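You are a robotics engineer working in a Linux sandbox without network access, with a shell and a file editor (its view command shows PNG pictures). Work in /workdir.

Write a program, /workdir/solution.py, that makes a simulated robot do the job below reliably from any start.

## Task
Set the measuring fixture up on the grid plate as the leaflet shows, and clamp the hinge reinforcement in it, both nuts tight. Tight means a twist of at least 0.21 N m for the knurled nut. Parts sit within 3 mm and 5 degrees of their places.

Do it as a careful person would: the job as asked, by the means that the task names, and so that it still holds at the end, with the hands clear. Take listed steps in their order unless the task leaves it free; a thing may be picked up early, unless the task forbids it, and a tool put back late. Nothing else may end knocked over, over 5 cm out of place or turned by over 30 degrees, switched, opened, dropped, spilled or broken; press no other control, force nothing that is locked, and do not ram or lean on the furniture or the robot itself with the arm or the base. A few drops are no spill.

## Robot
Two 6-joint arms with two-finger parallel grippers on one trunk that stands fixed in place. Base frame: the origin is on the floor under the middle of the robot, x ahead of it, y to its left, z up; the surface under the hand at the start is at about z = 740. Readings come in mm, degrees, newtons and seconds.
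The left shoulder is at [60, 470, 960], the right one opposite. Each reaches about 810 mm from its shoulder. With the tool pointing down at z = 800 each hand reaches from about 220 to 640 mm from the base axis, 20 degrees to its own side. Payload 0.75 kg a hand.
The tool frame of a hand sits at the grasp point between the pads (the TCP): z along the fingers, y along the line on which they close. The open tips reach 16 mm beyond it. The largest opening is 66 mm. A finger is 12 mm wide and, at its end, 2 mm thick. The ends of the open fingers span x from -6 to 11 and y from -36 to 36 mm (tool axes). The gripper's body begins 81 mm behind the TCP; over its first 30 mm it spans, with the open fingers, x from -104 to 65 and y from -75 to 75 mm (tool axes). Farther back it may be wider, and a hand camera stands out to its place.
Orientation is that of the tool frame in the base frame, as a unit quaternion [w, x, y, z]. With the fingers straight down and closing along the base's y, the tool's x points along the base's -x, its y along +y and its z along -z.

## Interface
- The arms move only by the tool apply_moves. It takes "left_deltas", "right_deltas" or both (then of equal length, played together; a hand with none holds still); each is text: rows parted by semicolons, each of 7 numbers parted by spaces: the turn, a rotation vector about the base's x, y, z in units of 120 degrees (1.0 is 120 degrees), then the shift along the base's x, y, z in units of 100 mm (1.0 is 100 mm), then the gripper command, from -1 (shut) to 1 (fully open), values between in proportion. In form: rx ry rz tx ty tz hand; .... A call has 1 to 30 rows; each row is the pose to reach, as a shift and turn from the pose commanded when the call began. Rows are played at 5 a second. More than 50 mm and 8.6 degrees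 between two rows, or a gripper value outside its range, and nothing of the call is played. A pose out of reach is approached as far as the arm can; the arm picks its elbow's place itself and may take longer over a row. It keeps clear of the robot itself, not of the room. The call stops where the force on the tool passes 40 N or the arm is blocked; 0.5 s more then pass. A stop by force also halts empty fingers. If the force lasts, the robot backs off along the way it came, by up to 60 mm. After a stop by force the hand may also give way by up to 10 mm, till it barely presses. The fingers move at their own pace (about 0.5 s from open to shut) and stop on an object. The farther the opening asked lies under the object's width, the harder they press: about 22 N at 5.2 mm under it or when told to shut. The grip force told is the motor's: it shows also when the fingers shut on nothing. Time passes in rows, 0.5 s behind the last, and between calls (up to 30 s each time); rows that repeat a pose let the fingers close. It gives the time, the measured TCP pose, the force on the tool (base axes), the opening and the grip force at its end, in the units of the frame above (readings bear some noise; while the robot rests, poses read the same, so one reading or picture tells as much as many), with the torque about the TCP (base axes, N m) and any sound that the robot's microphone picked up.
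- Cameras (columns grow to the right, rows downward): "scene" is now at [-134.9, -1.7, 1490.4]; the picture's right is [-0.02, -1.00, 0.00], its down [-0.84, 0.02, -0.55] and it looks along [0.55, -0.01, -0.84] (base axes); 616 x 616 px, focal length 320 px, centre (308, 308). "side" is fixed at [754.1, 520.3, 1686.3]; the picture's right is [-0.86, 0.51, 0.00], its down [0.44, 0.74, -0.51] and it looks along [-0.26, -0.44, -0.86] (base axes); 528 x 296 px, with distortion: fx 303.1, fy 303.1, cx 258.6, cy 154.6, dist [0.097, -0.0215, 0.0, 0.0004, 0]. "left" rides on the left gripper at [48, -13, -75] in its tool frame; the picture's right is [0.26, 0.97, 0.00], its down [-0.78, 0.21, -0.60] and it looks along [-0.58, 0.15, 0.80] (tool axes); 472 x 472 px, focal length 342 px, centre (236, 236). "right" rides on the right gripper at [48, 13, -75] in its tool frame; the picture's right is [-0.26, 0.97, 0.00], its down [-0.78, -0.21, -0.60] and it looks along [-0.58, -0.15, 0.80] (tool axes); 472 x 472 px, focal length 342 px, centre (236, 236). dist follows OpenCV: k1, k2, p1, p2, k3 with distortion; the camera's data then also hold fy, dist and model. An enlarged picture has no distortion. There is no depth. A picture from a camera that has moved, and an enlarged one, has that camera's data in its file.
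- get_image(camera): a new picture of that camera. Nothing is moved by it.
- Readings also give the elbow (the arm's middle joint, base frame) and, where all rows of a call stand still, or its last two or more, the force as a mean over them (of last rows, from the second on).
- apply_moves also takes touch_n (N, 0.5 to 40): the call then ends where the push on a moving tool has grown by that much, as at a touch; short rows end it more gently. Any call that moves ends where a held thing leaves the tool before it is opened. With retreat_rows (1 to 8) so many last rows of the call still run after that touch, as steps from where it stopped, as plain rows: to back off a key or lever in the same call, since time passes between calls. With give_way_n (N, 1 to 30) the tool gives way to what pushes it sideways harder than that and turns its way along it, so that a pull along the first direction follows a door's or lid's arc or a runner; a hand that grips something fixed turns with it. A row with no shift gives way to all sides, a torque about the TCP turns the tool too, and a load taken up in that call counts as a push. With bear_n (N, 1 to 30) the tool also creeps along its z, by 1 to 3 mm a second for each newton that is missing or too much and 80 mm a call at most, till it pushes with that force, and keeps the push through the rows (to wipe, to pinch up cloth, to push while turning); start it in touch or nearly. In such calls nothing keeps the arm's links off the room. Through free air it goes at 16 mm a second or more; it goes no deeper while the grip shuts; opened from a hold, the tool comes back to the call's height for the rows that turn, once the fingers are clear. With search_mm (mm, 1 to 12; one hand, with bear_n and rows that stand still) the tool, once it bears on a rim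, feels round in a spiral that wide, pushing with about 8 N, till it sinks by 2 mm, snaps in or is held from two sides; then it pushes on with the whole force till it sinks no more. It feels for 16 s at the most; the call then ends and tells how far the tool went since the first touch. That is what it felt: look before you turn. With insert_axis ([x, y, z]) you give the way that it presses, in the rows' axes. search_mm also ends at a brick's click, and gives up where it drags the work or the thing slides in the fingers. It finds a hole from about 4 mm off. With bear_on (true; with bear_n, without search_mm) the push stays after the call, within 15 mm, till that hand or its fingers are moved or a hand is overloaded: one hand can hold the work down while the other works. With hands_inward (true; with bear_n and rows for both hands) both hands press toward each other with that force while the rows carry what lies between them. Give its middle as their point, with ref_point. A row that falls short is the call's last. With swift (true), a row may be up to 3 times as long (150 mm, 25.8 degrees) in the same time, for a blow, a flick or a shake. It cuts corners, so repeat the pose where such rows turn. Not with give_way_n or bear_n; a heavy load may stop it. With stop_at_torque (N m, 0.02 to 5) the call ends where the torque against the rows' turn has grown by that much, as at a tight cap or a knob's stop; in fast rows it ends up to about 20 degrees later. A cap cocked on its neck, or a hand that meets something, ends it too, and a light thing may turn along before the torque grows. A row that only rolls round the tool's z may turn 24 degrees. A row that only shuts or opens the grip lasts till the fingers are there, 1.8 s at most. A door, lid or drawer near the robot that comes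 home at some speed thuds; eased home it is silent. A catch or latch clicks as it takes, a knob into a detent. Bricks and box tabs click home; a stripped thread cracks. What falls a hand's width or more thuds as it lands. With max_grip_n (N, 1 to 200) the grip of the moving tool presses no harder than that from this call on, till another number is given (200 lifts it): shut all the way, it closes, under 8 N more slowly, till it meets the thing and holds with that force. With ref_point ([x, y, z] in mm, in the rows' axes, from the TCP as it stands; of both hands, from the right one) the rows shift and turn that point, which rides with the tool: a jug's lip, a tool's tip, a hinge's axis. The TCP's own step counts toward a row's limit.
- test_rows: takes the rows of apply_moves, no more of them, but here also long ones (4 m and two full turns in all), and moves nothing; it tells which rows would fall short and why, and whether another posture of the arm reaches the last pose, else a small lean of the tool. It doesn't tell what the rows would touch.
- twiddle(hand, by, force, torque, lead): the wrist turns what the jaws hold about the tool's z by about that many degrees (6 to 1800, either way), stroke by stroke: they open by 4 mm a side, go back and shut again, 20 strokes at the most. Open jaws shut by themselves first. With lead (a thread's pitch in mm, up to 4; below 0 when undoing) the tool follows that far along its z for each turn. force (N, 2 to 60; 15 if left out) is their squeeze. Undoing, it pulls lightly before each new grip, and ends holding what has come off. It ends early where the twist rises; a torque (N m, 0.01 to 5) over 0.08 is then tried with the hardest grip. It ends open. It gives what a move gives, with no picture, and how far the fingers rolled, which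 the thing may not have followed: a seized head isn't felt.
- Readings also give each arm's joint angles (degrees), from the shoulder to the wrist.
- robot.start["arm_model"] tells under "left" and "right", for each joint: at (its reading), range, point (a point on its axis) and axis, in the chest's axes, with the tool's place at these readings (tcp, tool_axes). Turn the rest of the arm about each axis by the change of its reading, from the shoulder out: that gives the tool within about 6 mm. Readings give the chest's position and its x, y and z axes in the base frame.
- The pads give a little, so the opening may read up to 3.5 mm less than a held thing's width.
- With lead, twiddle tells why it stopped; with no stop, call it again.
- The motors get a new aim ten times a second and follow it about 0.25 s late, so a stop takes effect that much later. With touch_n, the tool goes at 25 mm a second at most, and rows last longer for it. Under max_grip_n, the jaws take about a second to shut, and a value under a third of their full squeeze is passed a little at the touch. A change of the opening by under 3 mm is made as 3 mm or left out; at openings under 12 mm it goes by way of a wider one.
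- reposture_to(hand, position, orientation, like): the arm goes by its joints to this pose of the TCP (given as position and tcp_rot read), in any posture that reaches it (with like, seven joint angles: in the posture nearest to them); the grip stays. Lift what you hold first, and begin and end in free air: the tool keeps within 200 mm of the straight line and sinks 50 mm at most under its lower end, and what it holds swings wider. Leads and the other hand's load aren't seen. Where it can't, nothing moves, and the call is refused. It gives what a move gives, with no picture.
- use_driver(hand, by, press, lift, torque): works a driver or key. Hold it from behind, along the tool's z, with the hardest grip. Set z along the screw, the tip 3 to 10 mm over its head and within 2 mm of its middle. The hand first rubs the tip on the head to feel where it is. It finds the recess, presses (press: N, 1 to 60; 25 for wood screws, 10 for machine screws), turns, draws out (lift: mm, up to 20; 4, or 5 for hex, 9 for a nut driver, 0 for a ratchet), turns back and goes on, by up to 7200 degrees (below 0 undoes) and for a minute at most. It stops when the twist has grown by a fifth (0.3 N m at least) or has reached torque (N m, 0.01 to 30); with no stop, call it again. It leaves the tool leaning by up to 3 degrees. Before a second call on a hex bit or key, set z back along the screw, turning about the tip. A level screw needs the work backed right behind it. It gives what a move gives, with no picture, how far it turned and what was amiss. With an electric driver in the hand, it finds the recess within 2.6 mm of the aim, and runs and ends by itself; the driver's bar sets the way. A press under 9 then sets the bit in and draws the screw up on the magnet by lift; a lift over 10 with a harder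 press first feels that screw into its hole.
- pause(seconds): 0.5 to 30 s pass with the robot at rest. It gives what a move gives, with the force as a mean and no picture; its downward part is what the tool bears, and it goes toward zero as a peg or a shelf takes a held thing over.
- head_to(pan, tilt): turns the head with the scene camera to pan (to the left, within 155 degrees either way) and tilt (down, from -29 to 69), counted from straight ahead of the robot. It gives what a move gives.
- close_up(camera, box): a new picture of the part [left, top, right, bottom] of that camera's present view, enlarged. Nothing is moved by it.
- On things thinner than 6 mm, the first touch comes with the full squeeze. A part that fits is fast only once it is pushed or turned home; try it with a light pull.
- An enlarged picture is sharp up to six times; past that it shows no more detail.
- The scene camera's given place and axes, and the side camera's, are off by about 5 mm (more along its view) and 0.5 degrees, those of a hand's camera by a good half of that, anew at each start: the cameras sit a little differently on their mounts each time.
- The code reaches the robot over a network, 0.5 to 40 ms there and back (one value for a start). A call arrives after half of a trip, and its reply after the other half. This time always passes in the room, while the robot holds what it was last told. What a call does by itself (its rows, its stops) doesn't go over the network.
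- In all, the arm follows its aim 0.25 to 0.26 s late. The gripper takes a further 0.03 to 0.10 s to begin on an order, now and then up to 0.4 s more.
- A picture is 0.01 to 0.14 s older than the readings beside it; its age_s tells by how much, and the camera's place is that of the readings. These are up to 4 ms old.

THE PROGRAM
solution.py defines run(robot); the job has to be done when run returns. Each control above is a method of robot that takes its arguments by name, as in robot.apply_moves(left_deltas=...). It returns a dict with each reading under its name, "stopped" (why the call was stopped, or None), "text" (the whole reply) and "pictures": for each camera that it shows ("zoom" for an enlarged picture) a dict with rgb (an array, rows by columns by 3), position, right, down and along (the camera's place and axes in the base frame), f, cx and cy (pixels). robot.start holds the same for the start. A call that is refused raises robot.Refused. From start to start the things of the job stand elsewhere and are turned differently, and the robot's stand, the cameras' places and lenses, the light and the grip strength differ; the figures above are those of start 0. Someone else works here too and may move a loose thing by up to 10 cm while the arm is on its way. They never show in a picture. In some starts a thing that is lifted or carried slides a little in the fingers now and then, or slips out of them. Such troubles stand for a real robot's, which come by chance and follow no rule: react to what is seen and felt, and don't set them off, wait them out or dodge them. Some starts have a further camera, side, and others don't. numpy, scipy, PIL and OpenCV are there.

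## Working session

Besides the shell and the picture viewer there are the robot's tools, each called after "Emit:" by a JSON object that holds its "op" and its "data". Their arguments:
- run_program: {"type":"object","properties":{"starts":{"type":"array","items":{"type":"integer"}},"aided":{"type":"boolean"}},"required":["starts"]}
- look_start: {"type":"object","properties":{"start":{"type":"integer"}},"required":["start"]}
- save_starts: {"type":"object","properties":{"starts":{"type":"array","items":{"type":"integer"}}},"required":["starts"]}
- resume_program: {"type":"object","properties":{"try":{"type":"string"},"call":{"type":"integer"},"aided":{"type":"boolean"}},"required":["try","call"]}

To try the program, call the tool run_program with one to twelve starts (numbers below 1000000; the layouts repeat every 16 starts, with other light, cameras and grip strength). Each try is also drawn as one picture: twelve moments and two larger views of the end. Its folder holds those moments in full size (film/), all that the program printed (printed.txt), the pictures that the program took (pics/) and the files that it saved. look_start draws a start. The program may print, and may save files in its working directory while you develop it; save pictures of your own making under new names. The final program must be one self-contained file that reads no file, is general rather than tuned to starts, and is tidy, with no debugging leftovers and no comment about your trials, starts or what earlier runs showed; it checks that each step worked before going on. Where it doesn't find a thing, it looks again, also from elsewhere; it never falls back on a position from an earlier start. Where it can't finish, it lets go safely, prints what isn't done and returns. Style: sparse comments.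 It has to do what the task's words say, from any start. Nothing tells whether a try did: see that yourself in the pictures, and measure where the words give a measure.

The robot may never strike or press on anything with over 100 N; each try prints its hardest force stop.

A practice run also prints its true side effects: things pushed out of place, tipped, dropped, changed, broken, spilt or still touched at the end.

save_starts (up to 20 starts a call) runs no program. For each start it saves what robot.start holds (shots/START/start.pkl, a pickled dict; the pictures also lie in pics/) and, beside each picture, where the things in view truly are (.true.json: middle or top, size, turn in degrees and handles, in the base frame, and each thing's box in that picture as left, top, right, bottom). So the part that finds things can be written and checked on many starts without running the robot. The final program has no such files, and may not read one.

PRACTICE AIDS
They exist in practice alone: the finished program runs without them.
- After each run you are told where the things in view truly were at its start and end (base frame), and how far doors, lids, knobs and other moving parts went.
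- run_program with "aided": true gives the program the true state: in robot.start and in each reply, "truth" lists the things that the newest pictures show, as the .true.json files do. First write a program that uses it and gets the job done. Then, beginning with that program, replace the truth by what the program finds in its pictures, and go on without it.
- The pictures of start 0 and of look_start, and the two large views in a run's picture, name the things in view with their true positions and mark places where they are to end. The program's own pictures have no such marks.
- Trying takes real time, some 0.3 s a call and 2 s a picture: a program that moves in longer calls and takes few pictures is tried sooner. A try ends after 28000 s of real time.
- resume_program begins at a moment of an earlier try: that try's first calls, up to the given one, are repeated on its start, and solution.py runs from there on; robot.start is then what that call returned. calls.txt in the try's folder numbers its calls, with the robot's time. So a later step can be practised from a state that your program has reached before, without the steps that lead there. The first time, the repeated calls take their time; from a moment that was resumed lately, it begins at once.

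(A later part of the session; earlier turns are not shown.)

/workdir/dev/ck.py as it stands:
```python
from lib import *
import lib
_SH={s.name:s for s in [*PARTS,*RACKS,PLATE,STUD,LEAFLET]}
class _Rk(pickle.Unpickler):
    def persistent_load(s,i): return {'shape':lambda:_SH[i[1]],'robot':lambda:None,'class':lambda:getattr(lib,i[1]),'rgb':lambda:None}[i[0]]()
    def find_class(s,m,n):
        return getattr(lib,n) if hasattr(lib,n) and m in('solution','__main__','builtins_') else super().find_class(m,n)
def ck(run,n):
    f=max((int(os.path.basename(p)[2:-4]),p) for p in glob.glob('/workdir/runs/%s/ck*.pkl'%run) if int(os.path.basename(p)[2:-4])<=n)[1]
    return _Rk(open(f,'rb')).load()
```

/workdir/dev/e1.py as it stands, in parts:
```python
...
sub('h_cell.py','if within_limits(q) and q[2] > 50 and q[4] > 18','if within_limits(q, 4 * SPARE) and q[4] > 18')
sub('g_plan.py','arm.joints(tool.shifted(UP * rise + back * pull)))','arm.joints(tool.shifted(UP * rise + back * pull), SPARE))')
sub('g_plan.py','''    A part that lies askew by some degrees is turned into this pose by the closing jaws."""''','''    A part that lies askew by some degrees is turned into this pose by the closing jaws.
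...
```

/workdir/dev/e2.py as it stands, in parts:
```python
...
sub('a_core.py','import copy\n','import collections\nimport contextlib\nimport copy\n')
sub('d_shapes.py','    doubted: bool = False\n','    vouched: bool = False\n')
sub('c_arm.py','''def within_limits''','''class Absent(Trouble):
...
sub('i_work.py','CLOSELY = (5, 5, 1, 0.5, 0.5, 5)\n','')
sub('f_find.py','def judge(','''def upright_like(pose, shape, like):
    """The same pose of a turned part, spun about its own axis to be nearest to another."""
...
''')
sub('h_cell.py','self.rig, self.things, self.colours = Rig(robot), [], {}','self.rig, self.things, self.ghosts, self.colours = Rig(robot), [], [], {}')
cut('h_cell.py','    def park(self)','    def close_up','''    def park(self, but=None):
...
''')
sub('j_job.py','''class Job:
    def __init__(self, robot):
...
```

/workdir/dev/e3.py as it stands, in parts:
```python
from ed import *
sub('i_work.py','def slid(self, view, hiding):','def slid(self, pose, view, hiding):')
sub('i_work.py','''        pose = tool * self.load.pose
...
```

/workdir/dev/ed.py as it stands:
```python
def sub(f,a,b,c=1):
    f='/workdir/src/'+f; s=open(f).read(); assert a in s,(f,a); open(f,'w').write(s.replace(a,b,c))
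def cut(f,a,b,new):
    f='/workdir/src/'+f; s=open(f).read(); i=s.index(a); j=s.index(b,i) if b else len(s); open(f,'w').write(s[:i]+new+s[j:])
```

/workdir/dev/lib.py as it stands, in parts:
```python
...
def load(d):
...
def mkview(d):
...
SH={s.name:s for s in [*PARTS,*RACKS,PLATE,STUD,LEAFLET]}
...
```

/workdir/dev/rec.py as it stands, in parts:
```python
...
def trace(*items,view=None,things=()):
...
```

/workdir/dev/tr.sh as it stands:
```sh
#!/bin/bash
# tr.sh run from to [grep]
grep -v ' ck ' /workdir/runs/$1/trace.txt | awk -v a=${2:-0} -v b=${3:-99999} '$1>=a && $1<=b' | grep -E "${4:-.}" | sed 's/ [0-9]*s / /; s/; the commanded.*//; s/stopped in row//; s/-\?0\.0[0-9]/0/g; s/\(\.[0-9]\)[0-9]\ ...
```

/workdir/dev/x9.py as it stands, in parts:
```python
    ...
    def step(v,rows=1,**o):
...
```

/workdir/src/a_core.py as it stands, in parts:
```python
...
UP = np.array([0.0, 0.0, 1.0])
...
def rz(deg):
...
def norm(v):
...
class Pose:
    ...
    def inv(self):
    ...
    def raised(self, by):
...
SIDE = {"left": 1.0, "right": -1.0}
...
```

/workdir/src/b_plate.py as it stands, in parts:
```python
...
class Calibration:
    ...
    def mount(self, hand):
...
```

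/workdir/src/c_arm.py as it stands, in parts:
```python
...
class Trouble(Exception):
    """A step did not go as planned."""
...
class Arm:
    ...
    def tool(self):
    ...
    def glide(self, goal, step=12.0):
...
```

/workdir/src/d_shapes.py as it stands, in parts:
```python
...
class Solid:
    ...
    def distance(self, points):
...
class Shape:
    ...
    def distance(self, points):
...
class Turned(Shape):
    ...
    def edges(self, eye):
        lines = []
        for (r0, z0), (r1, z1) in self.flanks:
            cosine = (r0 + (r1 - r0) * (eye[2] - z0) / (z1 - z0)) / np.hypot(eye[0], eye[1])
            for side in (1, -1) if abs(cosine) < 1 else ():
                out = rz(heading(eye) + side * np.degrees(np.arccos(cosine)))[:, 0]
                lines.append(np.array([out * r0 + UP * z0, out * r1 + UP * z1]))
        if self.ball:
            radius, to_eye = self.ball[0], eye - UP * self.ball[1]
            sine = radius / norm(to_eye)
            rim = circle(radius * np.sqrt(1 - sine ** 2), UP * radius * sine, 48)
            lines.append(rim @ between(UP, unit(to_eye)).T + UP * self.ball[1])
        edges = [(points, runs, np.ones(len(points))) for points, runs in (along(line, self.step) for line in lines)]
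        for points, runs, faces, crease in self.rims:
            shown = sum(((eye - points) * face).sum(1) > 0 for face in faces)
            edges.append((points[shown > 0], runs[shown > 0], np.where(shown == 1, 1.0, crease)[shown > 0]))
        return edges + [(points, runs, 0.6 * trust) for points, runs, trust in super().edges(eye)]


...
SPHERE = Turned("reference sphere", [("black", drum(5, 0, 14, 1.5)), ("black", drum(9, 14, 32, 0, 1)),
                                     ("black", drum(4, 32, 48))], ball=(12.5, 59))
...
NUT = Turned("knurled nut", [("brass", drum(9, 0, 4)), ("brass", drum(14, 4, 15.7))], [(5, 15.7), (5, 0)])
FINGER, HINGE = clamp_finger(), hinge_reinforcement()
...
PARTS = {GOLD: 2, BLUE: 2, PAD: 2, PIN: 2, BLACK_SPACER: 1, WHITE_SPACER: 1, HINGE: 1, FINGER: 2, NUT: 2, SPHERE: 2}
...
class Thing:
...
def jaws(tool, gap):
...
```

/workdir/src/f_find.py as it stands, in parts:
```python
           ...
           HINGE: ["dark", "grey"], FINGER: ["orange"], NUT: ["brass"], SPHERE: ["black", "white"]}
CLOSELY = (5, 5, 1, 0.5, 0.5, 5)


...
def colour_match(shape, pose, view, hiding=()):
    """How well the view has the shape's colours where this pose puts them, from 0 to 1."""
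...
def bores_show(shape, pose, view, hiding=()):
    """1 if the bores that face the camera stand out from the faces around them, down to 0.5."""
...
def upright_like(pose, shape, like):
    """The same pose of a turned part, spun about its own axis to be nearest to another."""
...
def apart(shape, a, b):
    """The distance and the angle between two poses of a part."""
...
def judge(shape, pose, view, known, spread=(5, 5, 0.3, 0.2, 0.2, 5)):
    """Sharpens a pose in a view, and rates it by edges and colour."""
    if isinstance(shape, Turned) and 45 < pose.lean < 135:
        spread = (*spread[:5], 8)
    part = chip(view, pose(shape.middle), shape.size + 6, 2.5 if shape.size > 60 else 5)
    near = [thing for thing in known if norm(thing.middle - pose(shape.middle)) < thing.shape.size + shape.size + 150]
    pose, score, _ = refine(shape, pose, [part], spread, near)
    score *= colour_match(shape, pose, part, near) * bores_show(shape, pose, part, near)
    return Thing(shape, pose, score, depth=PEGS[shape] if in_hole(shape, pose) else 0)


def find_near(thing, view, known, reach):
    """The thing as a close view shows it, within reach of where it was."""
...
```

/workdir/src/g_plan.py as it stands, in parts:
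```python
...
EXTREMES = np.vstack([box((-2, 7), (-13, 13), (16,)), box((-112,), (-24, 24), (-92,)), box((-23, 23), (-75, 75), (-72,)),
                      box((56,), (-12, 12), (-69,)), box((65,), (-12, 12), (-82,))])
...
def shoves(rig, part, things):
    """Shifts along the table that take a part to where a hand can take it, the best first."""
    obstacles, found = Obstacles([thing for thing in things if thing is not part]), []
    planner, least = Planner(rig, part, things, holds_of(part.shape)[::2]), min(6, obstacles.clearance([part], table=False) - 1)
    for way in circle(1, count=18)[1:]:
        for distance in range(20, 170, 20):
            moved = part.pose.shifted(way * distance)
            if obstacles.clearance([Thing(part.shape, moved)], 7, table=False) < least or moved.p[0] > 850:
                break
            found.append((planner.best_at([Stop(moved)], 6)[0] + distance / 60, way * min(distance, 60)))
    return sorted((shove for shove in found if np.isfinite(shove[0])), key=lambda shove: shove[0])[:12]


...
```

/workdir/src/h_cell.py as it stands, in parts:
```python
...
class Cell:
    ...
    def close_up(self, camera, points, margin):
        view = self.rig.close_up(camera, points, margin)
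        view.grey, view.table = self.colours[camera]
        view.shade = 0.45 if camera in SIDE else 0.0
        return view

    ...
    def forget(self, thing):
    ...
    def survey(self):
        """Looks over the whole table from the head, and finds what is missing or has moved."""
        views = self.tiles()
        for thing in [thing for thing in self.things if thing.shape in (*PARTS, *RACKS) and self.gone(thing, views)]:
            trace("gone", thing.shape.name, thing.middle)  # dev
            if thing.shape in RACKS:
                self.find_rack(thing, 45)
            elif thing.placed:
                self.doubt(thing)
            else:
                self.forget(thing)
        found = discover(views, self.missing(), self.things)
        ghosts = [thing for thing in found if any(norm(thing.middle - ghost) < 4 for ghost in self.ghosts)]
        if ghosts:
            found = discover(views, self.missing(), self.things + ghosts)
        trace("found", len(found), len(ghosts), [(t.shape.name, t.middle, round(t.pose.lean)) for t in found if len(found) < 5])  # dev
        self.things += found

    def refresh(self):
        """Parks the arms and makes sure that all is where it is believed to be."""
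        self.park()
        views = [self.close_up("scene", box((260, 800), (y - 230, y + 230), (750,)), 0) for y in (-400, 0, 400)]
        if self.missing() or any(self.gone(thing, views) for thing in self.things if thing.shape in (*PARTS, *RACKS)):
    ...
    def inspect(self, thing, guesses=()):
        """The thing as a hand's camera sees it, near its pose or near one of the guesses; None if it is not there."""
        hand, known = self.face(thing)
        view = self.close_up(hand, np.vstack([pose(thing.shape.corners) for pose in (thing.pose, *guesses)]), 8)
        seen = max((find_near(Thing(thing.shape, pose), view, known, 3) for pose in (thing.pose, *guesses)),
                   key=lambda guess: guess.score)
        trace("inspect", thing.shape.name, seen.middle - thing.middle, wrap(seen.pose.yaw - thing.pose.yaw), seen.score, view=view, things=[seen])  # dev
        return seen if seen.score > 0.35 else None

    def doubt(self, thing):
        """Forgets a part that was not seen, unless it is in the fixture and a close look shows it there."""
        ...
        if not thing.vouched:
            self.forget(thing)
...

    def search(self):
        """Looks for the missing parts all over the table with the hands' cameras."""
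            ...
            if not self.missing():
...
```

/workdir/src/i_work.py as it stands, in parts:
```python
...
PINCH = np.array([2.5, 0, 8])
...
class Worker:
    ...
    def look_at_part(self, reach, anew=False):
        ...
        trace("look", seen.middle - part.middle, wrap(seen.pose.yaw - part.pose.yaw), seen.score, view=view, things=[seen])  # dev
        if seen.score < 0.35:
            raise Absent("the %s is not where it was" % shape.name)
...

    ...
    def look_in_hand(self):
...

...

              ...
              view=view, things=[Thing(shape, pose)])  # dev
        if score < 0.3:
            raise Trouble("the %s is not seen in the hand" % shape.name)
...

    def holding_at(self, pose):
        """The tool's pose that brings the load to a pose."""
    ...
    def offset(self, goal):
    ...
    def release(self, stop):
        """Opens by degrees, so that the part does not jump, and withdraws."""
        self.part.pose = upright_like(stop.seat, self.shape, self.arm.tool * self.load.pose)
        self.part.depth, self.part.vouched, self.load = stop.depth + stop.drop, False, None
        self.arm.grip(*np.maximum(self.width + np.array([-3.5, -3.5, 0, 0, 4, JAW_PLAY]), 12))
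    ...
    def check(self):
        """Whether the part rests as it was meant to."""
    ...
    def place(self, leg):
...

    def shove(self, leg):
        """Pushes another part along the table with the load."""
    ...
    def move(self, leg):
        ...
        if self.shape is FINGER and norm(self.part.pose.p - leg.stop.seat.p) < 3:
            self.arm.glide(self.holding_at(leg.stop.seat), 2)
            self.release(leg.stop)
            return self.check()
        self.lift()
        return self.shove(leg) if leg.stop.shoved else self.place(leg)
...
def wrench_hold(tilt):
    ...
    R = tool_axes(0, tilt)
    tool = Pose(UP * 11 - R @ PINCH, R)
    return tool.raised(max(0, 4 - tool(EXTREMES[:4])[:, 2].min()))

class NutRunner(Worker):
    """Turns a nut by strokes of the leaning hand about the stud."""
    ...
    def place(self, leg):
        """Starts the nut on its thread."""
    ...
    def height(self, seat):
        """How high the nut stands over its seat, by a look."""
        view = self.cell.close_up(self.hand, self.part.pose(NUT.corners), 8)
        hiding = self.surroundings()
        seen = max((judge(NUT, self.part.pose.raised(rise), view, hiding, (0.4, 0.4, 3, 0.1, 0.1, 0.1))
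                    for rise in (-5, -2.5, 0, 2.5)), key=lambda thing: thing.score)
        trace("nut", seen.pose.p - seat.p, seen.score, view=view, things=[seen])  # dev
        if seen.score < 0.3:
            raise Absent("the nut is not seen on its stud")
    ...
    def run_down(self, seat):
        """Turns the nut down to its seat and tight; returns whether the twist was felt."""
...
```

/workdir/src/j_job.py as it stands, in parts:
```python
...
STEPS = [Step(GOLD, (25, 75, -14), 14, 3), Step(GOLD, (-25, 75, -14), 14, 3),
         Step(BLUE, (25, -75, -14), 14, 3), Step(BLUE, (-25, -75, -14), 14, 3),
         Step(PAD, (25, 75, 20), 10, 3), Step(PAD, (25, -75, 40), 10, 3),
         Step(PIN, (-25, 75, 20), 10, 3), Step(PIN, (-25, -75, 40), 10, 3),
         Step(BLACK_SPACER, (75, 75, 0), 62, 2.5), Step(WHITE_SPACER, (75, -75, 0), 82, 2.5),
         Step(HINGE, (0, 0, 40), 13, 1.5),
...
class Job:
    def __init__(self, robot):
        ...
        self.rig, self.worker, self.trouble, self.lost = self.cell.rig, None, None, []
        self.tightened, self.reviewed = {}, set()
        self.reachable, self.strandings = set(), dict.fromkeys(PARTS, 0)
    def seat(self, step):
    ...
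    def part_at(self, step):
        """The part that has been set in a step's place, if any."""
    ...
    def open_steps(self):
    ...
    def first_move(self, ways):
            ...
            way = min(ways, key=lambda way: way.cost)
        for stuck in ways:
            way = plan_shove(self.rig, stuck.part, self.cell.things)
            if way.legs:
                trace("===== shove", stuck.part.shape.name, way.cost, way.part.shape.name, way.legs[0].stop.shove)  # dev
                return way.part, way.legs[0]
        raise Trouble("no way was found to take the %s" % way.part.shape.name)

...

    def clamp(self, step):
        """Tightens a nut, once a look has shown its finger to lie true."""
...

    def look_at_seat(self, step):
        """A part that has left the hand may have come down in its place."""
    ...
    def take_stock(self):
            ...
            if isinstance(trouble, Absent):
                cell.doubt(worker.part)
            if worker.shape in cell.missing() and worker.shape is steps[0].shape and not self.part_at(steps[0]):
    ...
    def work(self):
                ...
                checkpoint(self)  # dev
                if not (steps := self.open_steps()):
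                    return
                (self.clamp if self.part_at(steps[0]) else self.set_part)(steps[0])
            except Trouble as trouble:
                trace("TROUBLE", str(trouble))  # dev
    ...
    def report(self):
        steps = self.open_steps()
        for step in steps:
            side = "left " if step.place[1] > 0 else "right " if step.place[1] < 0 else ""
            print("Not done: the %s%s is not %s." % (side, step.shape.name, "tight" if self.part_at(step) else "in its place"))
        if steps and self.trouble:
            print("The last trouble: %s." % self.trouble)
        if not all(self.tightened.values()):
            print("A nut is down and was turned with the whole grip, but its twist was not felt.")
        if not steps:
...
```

View /workdir/tmp/a.png

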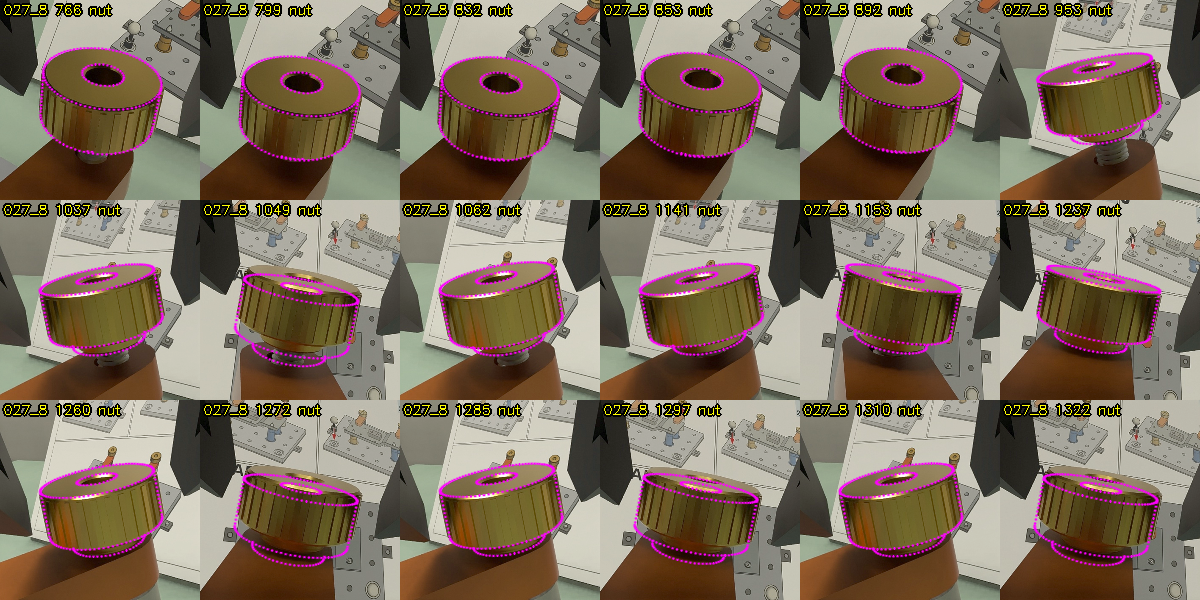

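```bash
cd /workdir; dev/tr.sh 027_start8 1153 1237 'stroke' | awk '{printf "%s z%s t%s | ", $1,$5,$6}'; echo; for s in 8 16 5 30 31; do echo -n "$s: "; dev/tr.sh 027_start$s 0 2000 'inspect clamp|strokes|swing' | awk '{$1="";printf "%s |",$0}' | cut -c1-260; echo; done; dev/tr.sh 027_start31 700 1000 'stroke |nut |STOP' | awk '/stroke/{printf "z%s t%s m%s | ", $5,$6,$7; next} /STOP/{printf "S "; next} {printf "\n%s\n",$0}' | head -12 | cut -c1-420
```

```text
1155 z1.7] t39.5 | 1159 z-0.4] t19.4 | 1164 z0.7] t40 | 1168 z-0.6] t40.1 | 1172 z-0.3] t39.8 | 1176 z0.1] t39.8 | 1180 z0.5] t39.7 | 1184 z1.3] t40.2 | 1188 z1.4] t16.8 | 1193 z0.3] t39.9 | 1197 z0] t39.7 | 1201 z-0.2] t39.4 | 1205 z0.2] t39.9 | 1209 z0.1] t39.7 | 1213 z0.8] t40.1 | 1217 z1.0] t17.9 | 1222 z0.7] t39.8 | 1226 z0.8] t39.8 | 1230 z0] t39.6 | 1234 z0.5] t40.1 | 
8:  swing 25 | inspect clamp finger [-0.5 0 0.4] -0.4 0.9 | strokes left 30 25 | swing 9 | inspect clamp finger [0.1 0.8 0.3] 0.4 0.9 | strokes right 50 11 | strokes left 52.0 11 | strokes right 50 11 | strokes left 52.0 11 | inspect clamp finger [0.7 5.1 1.7] -9

16:  swing 9 | inspect clamp finger [-0.3 0.7 0.1] 0.3 0.9 | strokes left 48.0 17 | strokes left 48.0 17 | strokes left 48.0 17 | strokes left 48.0 17 | strokes left 48.0 17 | strokes left 48.0 17 | strokes left 48.0 17 | strokes left 48.0 17 | strokes left 48.0 1

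5:  swing 6 | swing 15 | inspect clamp finger [-0.4 1.2 0.5] -1.5 0.9 | strokes left 46.0 19 | strokes left 46.0 19 | strokes left 46.0 19 | strokes left 46.0 19 | strokes left 46.0 19 | strokes left 46.0 19 | strokes left 46.0 19 | strokes left 46.0 19 | strokes

30:  swing 11 | inspect clamp finger [-0.6 0.2 0.5] -0.3 0.9 | strokes right 52.0 11 | strokes right 52.0 11 | strokes right 52.0 11 |

31:  swing 17 | inspect clamp finger [0.2 -0.1 0.3] 0.4 0.9 | strokes right 44.0 19 | swing 31 | inspect clamp finger [-0.8 -0.4 0.1] 0.5 0.9 | strokes right 25.0 31 |


732 nut [0 0.4 7.3] 0.5
z-2.9] t71.4 m0.1 | z0.5] t71.9 m0.2 | z0.2] t71.5 m0.1 | z-0.5] t71.6 m0.1 | z0.5] t71.7 m0.1 | z0.5] t72.0 m0.1 | z1.6] t71.4 m0.1 | z-0.1] t71.3 m0.2 | z0.5] t71.8 m0.2 | z-0.5] t71.6 m0.2 | z-0.5] t71.9 m0.2 | 
777 nut [0 0.4 4.7] 0.4
z-0.1] t71.3 m0.1 | z-0.2] t71.8 m0.2 | z-0.2] t71.4 m0.1 | z0.4] t71.6 m0.1 | z-1.0] t71.6 m0.1 | z-0.7] t71.4 m0.1 | z-1.1] t71.7 m0.2 | z-1.3] t71.3 m0.2 | z-1.1] t71.5 m0.1 | z-0.1] t71.4 m0.1 | z0] t71.6 m0.2 | 
822 nut [0 0.5 2.0] 0.5
z-0.7] t72.0 m0.2 | z0] t71.5 m0.1 | z-0.5] t71.7 m0.1 | z-0.5] t71.9 m0.1 | z-0.4] t72.1 m0.2 | z-0.2] t71.8 m0.1 | z-0.8] t71.5 m0.2 | 
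851 nut [0 0.3 0] 0.4
S z0.4] t29.7 m-0.3 | S z-1.6] t35.1 m-0.4 | S z-0.3] t38.6 m0 | z-0.1] t47.3 m0.4 | z-0.8] t47.2 m0.3 | z-0.5] t47.0 m0.3 | S z-0.7] t4.4 m-0.1 | S z-0.6] t38.6 m-0.2 | 
889 nut [0 0.4 0.3] 0.4

894 ===== knurled nut 1.1 ((right 25)) 0
```

```bash
cd /workdir/dev; cat > e4.py <<'E'
from ed import *
sub('d_shapes.py','/ np.hypot(eye[0], eye[1])','/ max(np.hypot(eye[0], eye[1]), 1e-6)')
sub('f_find.py','''    score *= colour_match(shape, pose, part, near) * bores_show(shape, pose, part, near)''','''    score *= max(colour_match(shape, pose, part, near), view.glare) * bores_show(shape, pose, part, near)''')
sub('h_cell.py','''        view.shade = 0.45 if camera in SIDE else 0.0
''','''        view.shade, view.glare = (0.45, 0.85) if camera in SIDE else (0.0, 0.0)
''')
E
python3 e4.py; cat > h2.py <<'E'
from ck import *
import collections
res=collections.defaultdict(list)
for run in sys.argv[1:]:
  hand=None; seen=collections.Counter()
  for l in load(run):
    if l[0] in('close_up','get_image') and l[1]['camera'] in SIDE: hand=l[1]['camera']
    if l[0] in('apply_moves',): rep=l[2]
    if l[0]=='view' and l[1].split()[2] in('look','inspect'):
        n=int(l[1].split()[0]); old=float(l[1].split()[-1]); t=[Thing(SH[s],p) for s,p in l[3]][0]
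        seen[t.shape,old>.35]+=1
        if seen[t.shape,old>.35]>(2 if old>.35 else 6): continue
        d=dict(l[2]); d['rgb']=cv2.imdecode(d.pop('jpg'),1); v=mkview(d); v.glare=.85
        job=ck(run,n); tool=v.pose*job.rig.calibration.mount(hand).inv()
        known=[o for o in job.cell.things if o.distance(tool.p)<250 and not(o.shape is t.shape and (norm(o.middle-t.middle)<45 or o.loose))]+jaws(tool,rep[hand+'_finger_gap'])
        s=find_near(t,v,known,5).score
        if old<.35: print(run[9:],n,l[1].split()[2],t.shape.name[:6],'%.2f'%s,end=' | ')
        else: res[t.shape.name].append(s)
print(); print({k[:6]:(round(min(v),2),round(float(np.median(v)),2)) for k,v in res.items()})
E
export OMP_NUM_THREADS=1; (python3 h2.py 027_start{30,16,28,3} > /tmp/h1a &  python3 h2.py 027_start{5,6,8} > /tmp/h1b; wait); cat /tmp/h1a /tmp/h1b | sed 's/np.float64//g'
```

```text
30 743 look hinge  0.38 | 30 746 inspect hinge  0.06 | 30 763 look hinge  0.47 | 30 766 inspect hinge  0.06 | 30 811 look hinge  0.77 | 30 1285 look knurle 0.57 | 30 1288 inspect knurle 0.04 | 30 1308 look knurle 0.58 | 30 1312 inspect knurle 0.03 | 30 1332 look knurle 0.59 | 30 1336 inspect knurle 0.04 | 16 449 look hinge  0.74 | 28 472 look hinge  0.63 | 28 475 inspect hinge  0.08 | 28 492 look hinge  0.62 | 28 495 inspect hinge  0.07 | 28 512 look hinge  0.62 | 28 515 inspect hinge  0.07 | 3 340 look locati 0.07 | 3 344 inspect locati 0.11 | 
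{'white ': ((0.55), 0.7), 'gold c': ((0.8), 0.83), 'locati': ((0.61), 0.67), 'blue c': ((0.8), 0.86), 'rest p': ((0.8), 0.85), 'black ': ((0.79), 0.86), 'hinge ': ((0.56), 0.66), 'clamp ': ((0.93), 0.94), 'knurle': ((0.52), 0.62)}
5 63 look gold c 0.67 | 5 66 inspect gold c 0.05 | 5 83 look gold c 0.67 | 5 86 inspect gold c 0.05 | 5 238 inspect blue c 0.08 | 5 327 look rest p 0.01 | 5 332 inspect rest p 0.20 | 6 189 look blue c 0.75 | 6 194 inspect blue c 0.11 | 6 214 look blue c 0.70 | 6 219 inspect blue c 0.11 | 6 239 look blue c 0.73 | 6 244 inspect blue c 0.09 | 6 360 look locati 0.73 | 6 363 inspect locati 0.18 | 6 380 look locati 0.73 | 6 383 inspect locati 0.19 | 8 214 look blue c 0.76 | 8 218 inspect blue c 0.04 | 8 235 look blue c 0.76 | 8 239 inspect blue c 0.04 | 8 259 look blue c 0.76 | 8 264 inspect blue c 0.04 | 8 548 inspect hinge  0.07 | 
{'gold c': ((0.62), 0.7), 'blue c': ((0.78), 0.86), 'rest p': ((0.76), 0.86), 'locati': ((0.63), 0.66), 'black ': ((0.83), 0.83), 'white ': ((0.48), 0.56), 'hinge ': ((0.51), 0.67), 'clamp ': ((0.81), 0.9), 'knurle': ((0.52), 0.59)}
```

```bash
cd /workdir/dev; cat > e5.py <<'E'
from ed import *
sub('i_work.py','if seen.score < 0.35:','if seen.score < SEEN:')
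sub('i_work.py','if seen.score < 0.3:','if seen.score < SEEN:')
sub('i_work.py','if score < 0.3:','if score < SEEN:')
sub('h_cell.py','seen.score > 0.35 else','seen.score > SEEN else')
sub('f_find.py','CLOSELY = (5, 5, 1, 0.5, 0.5, 5)','CLOSELY = (5, 5, 1, 0.5, 0.5, 5)\nSEEN = 0.3')
sub('i_work.py','self.part.pose = upright_like(stop.seat, self.shape, self.arm.tool * self.load.pose)\n        self.part.depth, self.part.vouched, self.load = stop.depth + stop.drop, False, None',
 'self.part.pose, self.part.depth, self.part.vouched, self.load = stop.seat, stop.depth + stop.drop, False, None')
sub('i_work.py','''    tool = Pose(UP * 11 - R @ PINCH, R)
    return tool.raised(max(0, 4 - tool(EXTREMES[:4])[:, 2].min()))''','''    tool = Pose(-R @ [2.5, 0, 10], R)
    return tool.raised(5.5 - tool(EXTREMES[:4])[:, 2].min())''')
sub('i_work.py','''        seen = max((judge(NUT, self.part.pose.raised(rise), view, hiding, (0.4, 0.4, 3, 0.1, 0.1, 0.1))
                    for rise in (-5, -2.5, 0, 2.5)), key=lambda thing: thing.score)''','''        seen = max((judge(NUT, seat.raised(rise), view, hiding, (0.6, 0.6, 3, 0.1, 0.1, 0.1)) for rise in range(11)),
                   key=lambda thing: thing.score)''')
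sub('i_work.py','view = self.cell.close_up(self.hand, self.part.pose(NUT.corners), 8)','view = self.cell.close_up(self.hand, self.part.pose(NUT.corners), 10)')
sub('i_work.py','''            self.arm.glide(self.holding_at(leg.stop.seat), 2)
            self.release(leg.stop)
            return self.check()
''','''            return self.straighten(leg.stop)
''')
sub('i_work.py','''    def shove(self''','''    def straighten(self, stop):
        """Turns the load about its stud into its place."""
        aim = stop.seat
        for _ in range(4):
            self.arm.glide(self.holding_at(aim), 2)
            aim = aim * Pose(R=rz(-self.offset(stop.seat).yaw))
            trace("straighten", self.offset(stop.seat).yaw, self.arm.force)  # dev
            if abs(self.offset(stop.seat).yaw) < 1:
                break
        self.release(stop)
        return self.check()

    def shove(self''')
sub('h_cell.py','''        self.things += found

''','''        self.things += found
        for thing in found:
            if thing.score < 0.5:
                self.verify(thing)

''')
cut('h_cell.py','    def doubt(self','    def search','''    def disown(self, thing):
        """Forgets a part that is not there, whatever the head's camera makes of that place."""
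        self.forget(thing)
        self.ghosts.append(thing.middle)

    def verify(self, thing):
        """Keeps a doubtful part only if a close look shows it."""
        guesses = [thing.pose.raised(rise) for rise in (-6, -3, 3) if thing.placed]
        guesses += [thing.pose * Pose(R=rz(yaw)) for yaw in range(-40, 41, 10) if thing.shape is FINGER]
        thing.vouched = self.inspect(thing, guesses) is not None
        if not thing.vouched:
            self.disown(thing)

''')
sub('h_cell.py','self.doubt(thing)','self.verify(thing)')
sub('j_job.py','cell.doubt(worker.part)','(cell.verify if worker.part.placed else cell.disown)(worker.part)')
sub('j_job.py','''        raise Trouble("no way was found to take''','''        for stuck in ways:
            self.cell.verify(stuck.part)
        raise Trouble("no way was found to take''')
sub('j_job.py','self.tightened, self.reviewed = {}, set()','self.tightened, self.corrections = {}, collections.Counter()')
cut('j_job.py','    def clamp(self','    def look_at_seat','''    def finger_is_true(self, step):
        """Looks at the finger under a step's nut; one that has turned is to be set anew, and its nut tightened again."""
        finger = self.part_at(STEPS[STEPS.index(step) - 2])
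        seen = self.cell.inspect(finger, [finger.pose * Pose(R=rz(yaw)) for yaw in range(-40, 41, 10) if yaw])
        if seen is None or apart(FINGER, seen.pose, finger.pose)[1] < 3.3 + 0.5 * self.corrections[step]:
            return True
        self.corrections[step] += 1
        finger.pose, finger.placed = Pose(finger.pose.p, rz(seen.pose.yaw)), False
        self.tightened.pop(step, None)
        return False

    def clamp(self, step):
        if self.finger_is_true(step):
            self.worker = NutRunner(self.cell, "left", self.part_at(step))
            self.tightened[step] = self.worker.run_down(self.seat(step))

''')
sub('j_job.py','''                if not (steps := self.open_steps()):
                    return
                (self.clamp if self.part_at(steps[0]) else self.set_part)(steps[0])
''','''                steps = self.open_steps()
                if steps and steps[0].shape is SPHERE and not self.clamps_checked:
                    self.clamps_checked = all([self.finger_is_true(step) for step in STEPS if step.shape is NUT])
                elif steps:
                    (self.clamp if self.part_at(steps[0]) else self.set_part)(steps[0])
                else:
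                    return
''')
sub('j_job.py','self.tightened, self.corrections = {}, collections.Counter()','self.tightened, self.corrections, self.clamps_checked = {}, collections.Counter(), False')
sub('g_plan.py','[0] + distance / 60, way','[0] * 1.5 + distance / 60, way')
E
python3 e5.py; cat > h3.py <<'E'
from ck import *
for run in sys.argv[1:]:
  hand=None; k=0; print('\n',run,[ (t.shape.name[:3],round(float(t.score),2)) for t in ck(run,110).cell.things if t.shape in PARTS and t.score<.6])
  for l in load(run):
    if l[0] in('close_up','get_image') and l[1]['camera'] in SIDE: hand=l[1]['camera']
    if l[0] in('apply_moves',): rep=l[2]
    if l[0]=='view' and l[1].split()[2]=='nut' and k<18:
        n=int(l[1].split()[0]); k+=1; t=[Thing(SH[s],p) for s,p in l[3]][0]
        d=dict(l[2]); d['rgb']=cv2.imdecode(d.pop('jpg'),1); v=mkview(d); v.glare=.85
        job=ck(run,n); tool=v.pose*job.rig.calibration.mount(hand).inv(); seat=min((job.seat(s) for s in STEPS[13:15]),key=lambda s:norm(s.p-t.pose.p))
        known=[o for o in job.cell.things if o.distance(tool.p)<250 and o.shape is not NUT]+jaws(tool,rep[hand+'_finger_gap'])
        s=max((judge(NUT,seat.raised(r),v,known,(.6,.6,3,.1,.1,.1)) for r in range(11)),key=lambda t:t.score)
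        print('%s %.1f(%.1f) %.2f'%(hand[0],s.pose.p[2]-seat.p[2],t.pose.p[2]-seat.p[2],s.score),end=' | ')
E
export OMP_NUM_THREADS=1; (python3 h3.py 027_start{30,16,31} > /tmp/h1a &  python3 h3.py 027_start{5,8} > /tmp/h1b; wait); cat /tmp/h1a /tmp/h1b; cd ..; dev/tr.sh 027_start5 222 240 | grep -v settle | head -8;  dev/tr.sh 027_start5 668 690 | grep -v settle | head -8
```

```text
 027_start30 [('loc', 0.58)]
r 7.9(7.9) 0.47 | r 5.6(5.7) 0.49 | r 3.4(3.4) 0.48 | r 2.9(2.9) 0.50 | r 0.9(0.9) 0.48 | r 0.7(0.8) 0.52 | r 0.6(0.6) 0.48 | 
 027_start16 [('hin', 0.56), ('ref', 0.59)]
l 7.7(7.7) 0.52 | l 5.2(5.2) 0.49 | l 4.9(5.0) 0.49 | l 5.0(5.1) 0.51 | l 4.8(4.9) 0.48 | l 4.8(4.9) 0.48 | l 4.9(5.0) 0.52 | l 4.9(5.0) 0.48 | l 4.8(4.9) 0.49 | l 4.8(4.9) 0.52 | l 2.6(2.6) 0.45 | l 2.2(2.3) 0.49 | l 2.5(2.6) 0.49 | l 2.4(2.4) 0.50 | l 2.1(2.2) 0.46 | l 2.2(2.3) 0.49 | l 2.4(2.4) 0.47 | l 2.2(2.2) 0.51 | 
 027_start31 []
r 7.2(7.3) 0.53 | r 4.6(4.7) 0.51 | r 2.0(2.0) 0.53 | r -0.0(0.1) 0.58 | r 0.3(0.3) 0.54 | r 6.7(6.8) 0.62 | r 3.7(3.8) 0.59 | r 0.9(1.0) 0.62 | r -0.4(-0.1) 0.59 | 
 027_start5 [('ref', 0.59), ('whi', 0.57), ('knu', 0.56), ('ref', 0.49)]
l 8.2(8.3) 0.47 | l 8.1(8.2) 0.46 | l 5.6(5.7) 0.50 | l 2.7(2.7) 0.48 | l 2.7(2.8) 0.51 | l 0.6(0.7) 0.47 | l 0.9(1.0) 0.51 | l 0.9(1.1) 0.48 | l 0.9(1.0) 0.48 | l 1.0(1.1) 0.47 | l 0.7(0.7) 0.47 | l 0.8(0.9) 0.47 | l 0.8(0.9) 0.52 | l 0.9(0.9) 0.49 | l 1.0(1.1) 0.51 | l 0.9(1.0) 0.48 | l 0.8(0.9) 0.52 | l 0.9(0.9) 0.47 | 
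 027_start8 [('ref', 0.55)]
l 7.4(7.4) 0.61 | l 4.9(4.8) 0.57 | l 2.1(2.1) 0.57 | l 0.6(0.7) 0.57 | l 0.2(0.3) 0.61 | r 7.9(7.9) 0.53 | r 5.3(5.4) 0.50 | l 5.5(2.9) 0.51 | r 5.5(5.6) 0.52 | r 3.1(3.2) 0.50 | l 3.3(3.3) 0.53 | l 0.8(0.9) 0.55 | r 0.5(0.6) 0.52 | l 0.9(-1.7) 0.53 | r 0.6(0.7) 0.51 | l 0.6(-1.4) 0.53 | r 0.6(0.7) 0.52 | l 0.7(-1.6) 0.58 | 226 grasp [-11.7 -0.2 20.1] 20.6 28.3
229 in hand 0.8 [-0.5 0 0] [0.6 0.3 0.8]
229 TROUBLE no clear way for the left hand
230 in hand 0.8 [0 0 0] [0 0 0]
231 in hand 0.8 [0 0 0] [0 0 0]
232 in hand 0.8 [0 0 0] [0 0 0]
233 in hand 0.8 [0 0 0] [0 0 0]
238 inspect blue column [-4.4 -3.9 10.2] 0 0
669 grasp [4.2 -1.1 10.8] 25.9 28.4
672 in hand 0.5 [0.2 -1.1 -1.5] [0 -1.1 0]
672 swing 6
675 in hand 0.5 [0.2 0.1 -0.1] [0.5 1.4 -0.7]
679 TROUBLE the right hand cannot reach
681 wide 0.4 0.6 (0.9 2.18)
681 in hand 0.6 [0.7 -1.4 -0.2] [-0.7 2.7 1.2]
684 in hand 0.5 [0.2 1.1 -0.4] [-0.4 0 0.6]
```

```bash
cd /workdir && wc -l src/*.py dev/*.py && cat dev/build.py && ls runs | tail -20
```

```text
   239 src/a_core.py
   207 src/b_plate.py
   214 src/c_arm.py
   219 src/d_shapes.py
   110 src/e_fit.py
   243 src/f_find.py
   419 src/g_plan.py
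   229 src/h_cell.py
   412 src/i_work.py
   224 src/j_job.py
     6 dev/a10.py
    12 dev/a11.py
    33 dev/a12.py
    10 dev/a9.py
    89 dev/an1.py
    26 dev/an2.py
    26 dev/an3.py
    26 dev/an4.py
    10 dev/an5.py
    48 dev/base0.py
     5 dev/build.py
    22 dev/cal5.py
    20 dev/cal7.py
    42 dev/cal8.py
    18 dev/cal9.py
    10 dev/ck.py
    22 dev/col.py
    39 dev/dims.py
    83 dev/e1.py
   308 dev/e2.py
    12 dev/e3.py
     6 dev/e4.py
    91 dev/e5.py
     4 dev/ed.py
    19 dev/f1.py
    23 dev/f2.py
    11 dev/f3.py
    12 dev/g1.py
    23 dev/h1.py
    19 dev/h2.py
    13 dev/h3.py
    17 dev/k1.py
    15 dev/k2.py
     9 dev/k3.py
    59 dev/kin0.py
    12 dev/leaf.py
    75 dev/lib.py
    17 dev/lint.py
     7 dev/m4.py
     7 dev/m5.py
    12 dev/maps.py
    20 dev/meas1.py
     8 dev/meas2.py
     6 dev/meas3.py
    12 dev/n1.py
     9 dev/n2.py
     9 dev/n3.py
    11 dev/nutlog.py
    27 dev/p1.py
    23 dev/p2.py
    13 dev/p3.py
    15 dev/p4.py
    25 dev/p5.py
    54 dev/rec.py
    21 dev/s1.py
    16 dev/s2.py
    14 dev/s3.py
     9 dev/sheet.py
    14 dev/stats.py
     7 dev/steps.py
     8 dev/t1.py
     6 dev/v1.py
     9 dev/v2.py
     7 dev/v3.py
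    11 dev/v4.py
     6 dev/v5.py
     8 dev/v6.py
    14 dev/v7.py
    11 dev/v8.py
    10 dev/v9.py
    11 dev/views.py
    10 dev/why.py
    13 dev/x10.py
    13 dev/x11.py
     7 dev/x12.py
     6 dev/x13.py
    48 dev/x6.py
    54 dev/x7.py
     6 dev/x8.py
     9 dev/x9.py
  4414 total
"""build.py [exp files...]: concatenates src (+ dev extras) into solution.py"""
import sys,glob
s=''.join(open(f).read() for f in sorted(glob.glob('/workdir/src/*.py')))
for f in sys.argv[1:]: s+='\n\n'+open('/workdir/dev/'+f).read()
open('/workdir/solution.py','w').write(s); compile(s,'solution.py','exec'); print(len(s.splitlines()),'lines')
018_start13
019_start7
020_start0
021_start12
022_start0
022_start12
022_start13
022_start7
023_start13
024_start13
025_start7
026_start14
027_start16
027_start28
027_start3
027_start30
027_start31
027_start5
027_start6
027_start8
```

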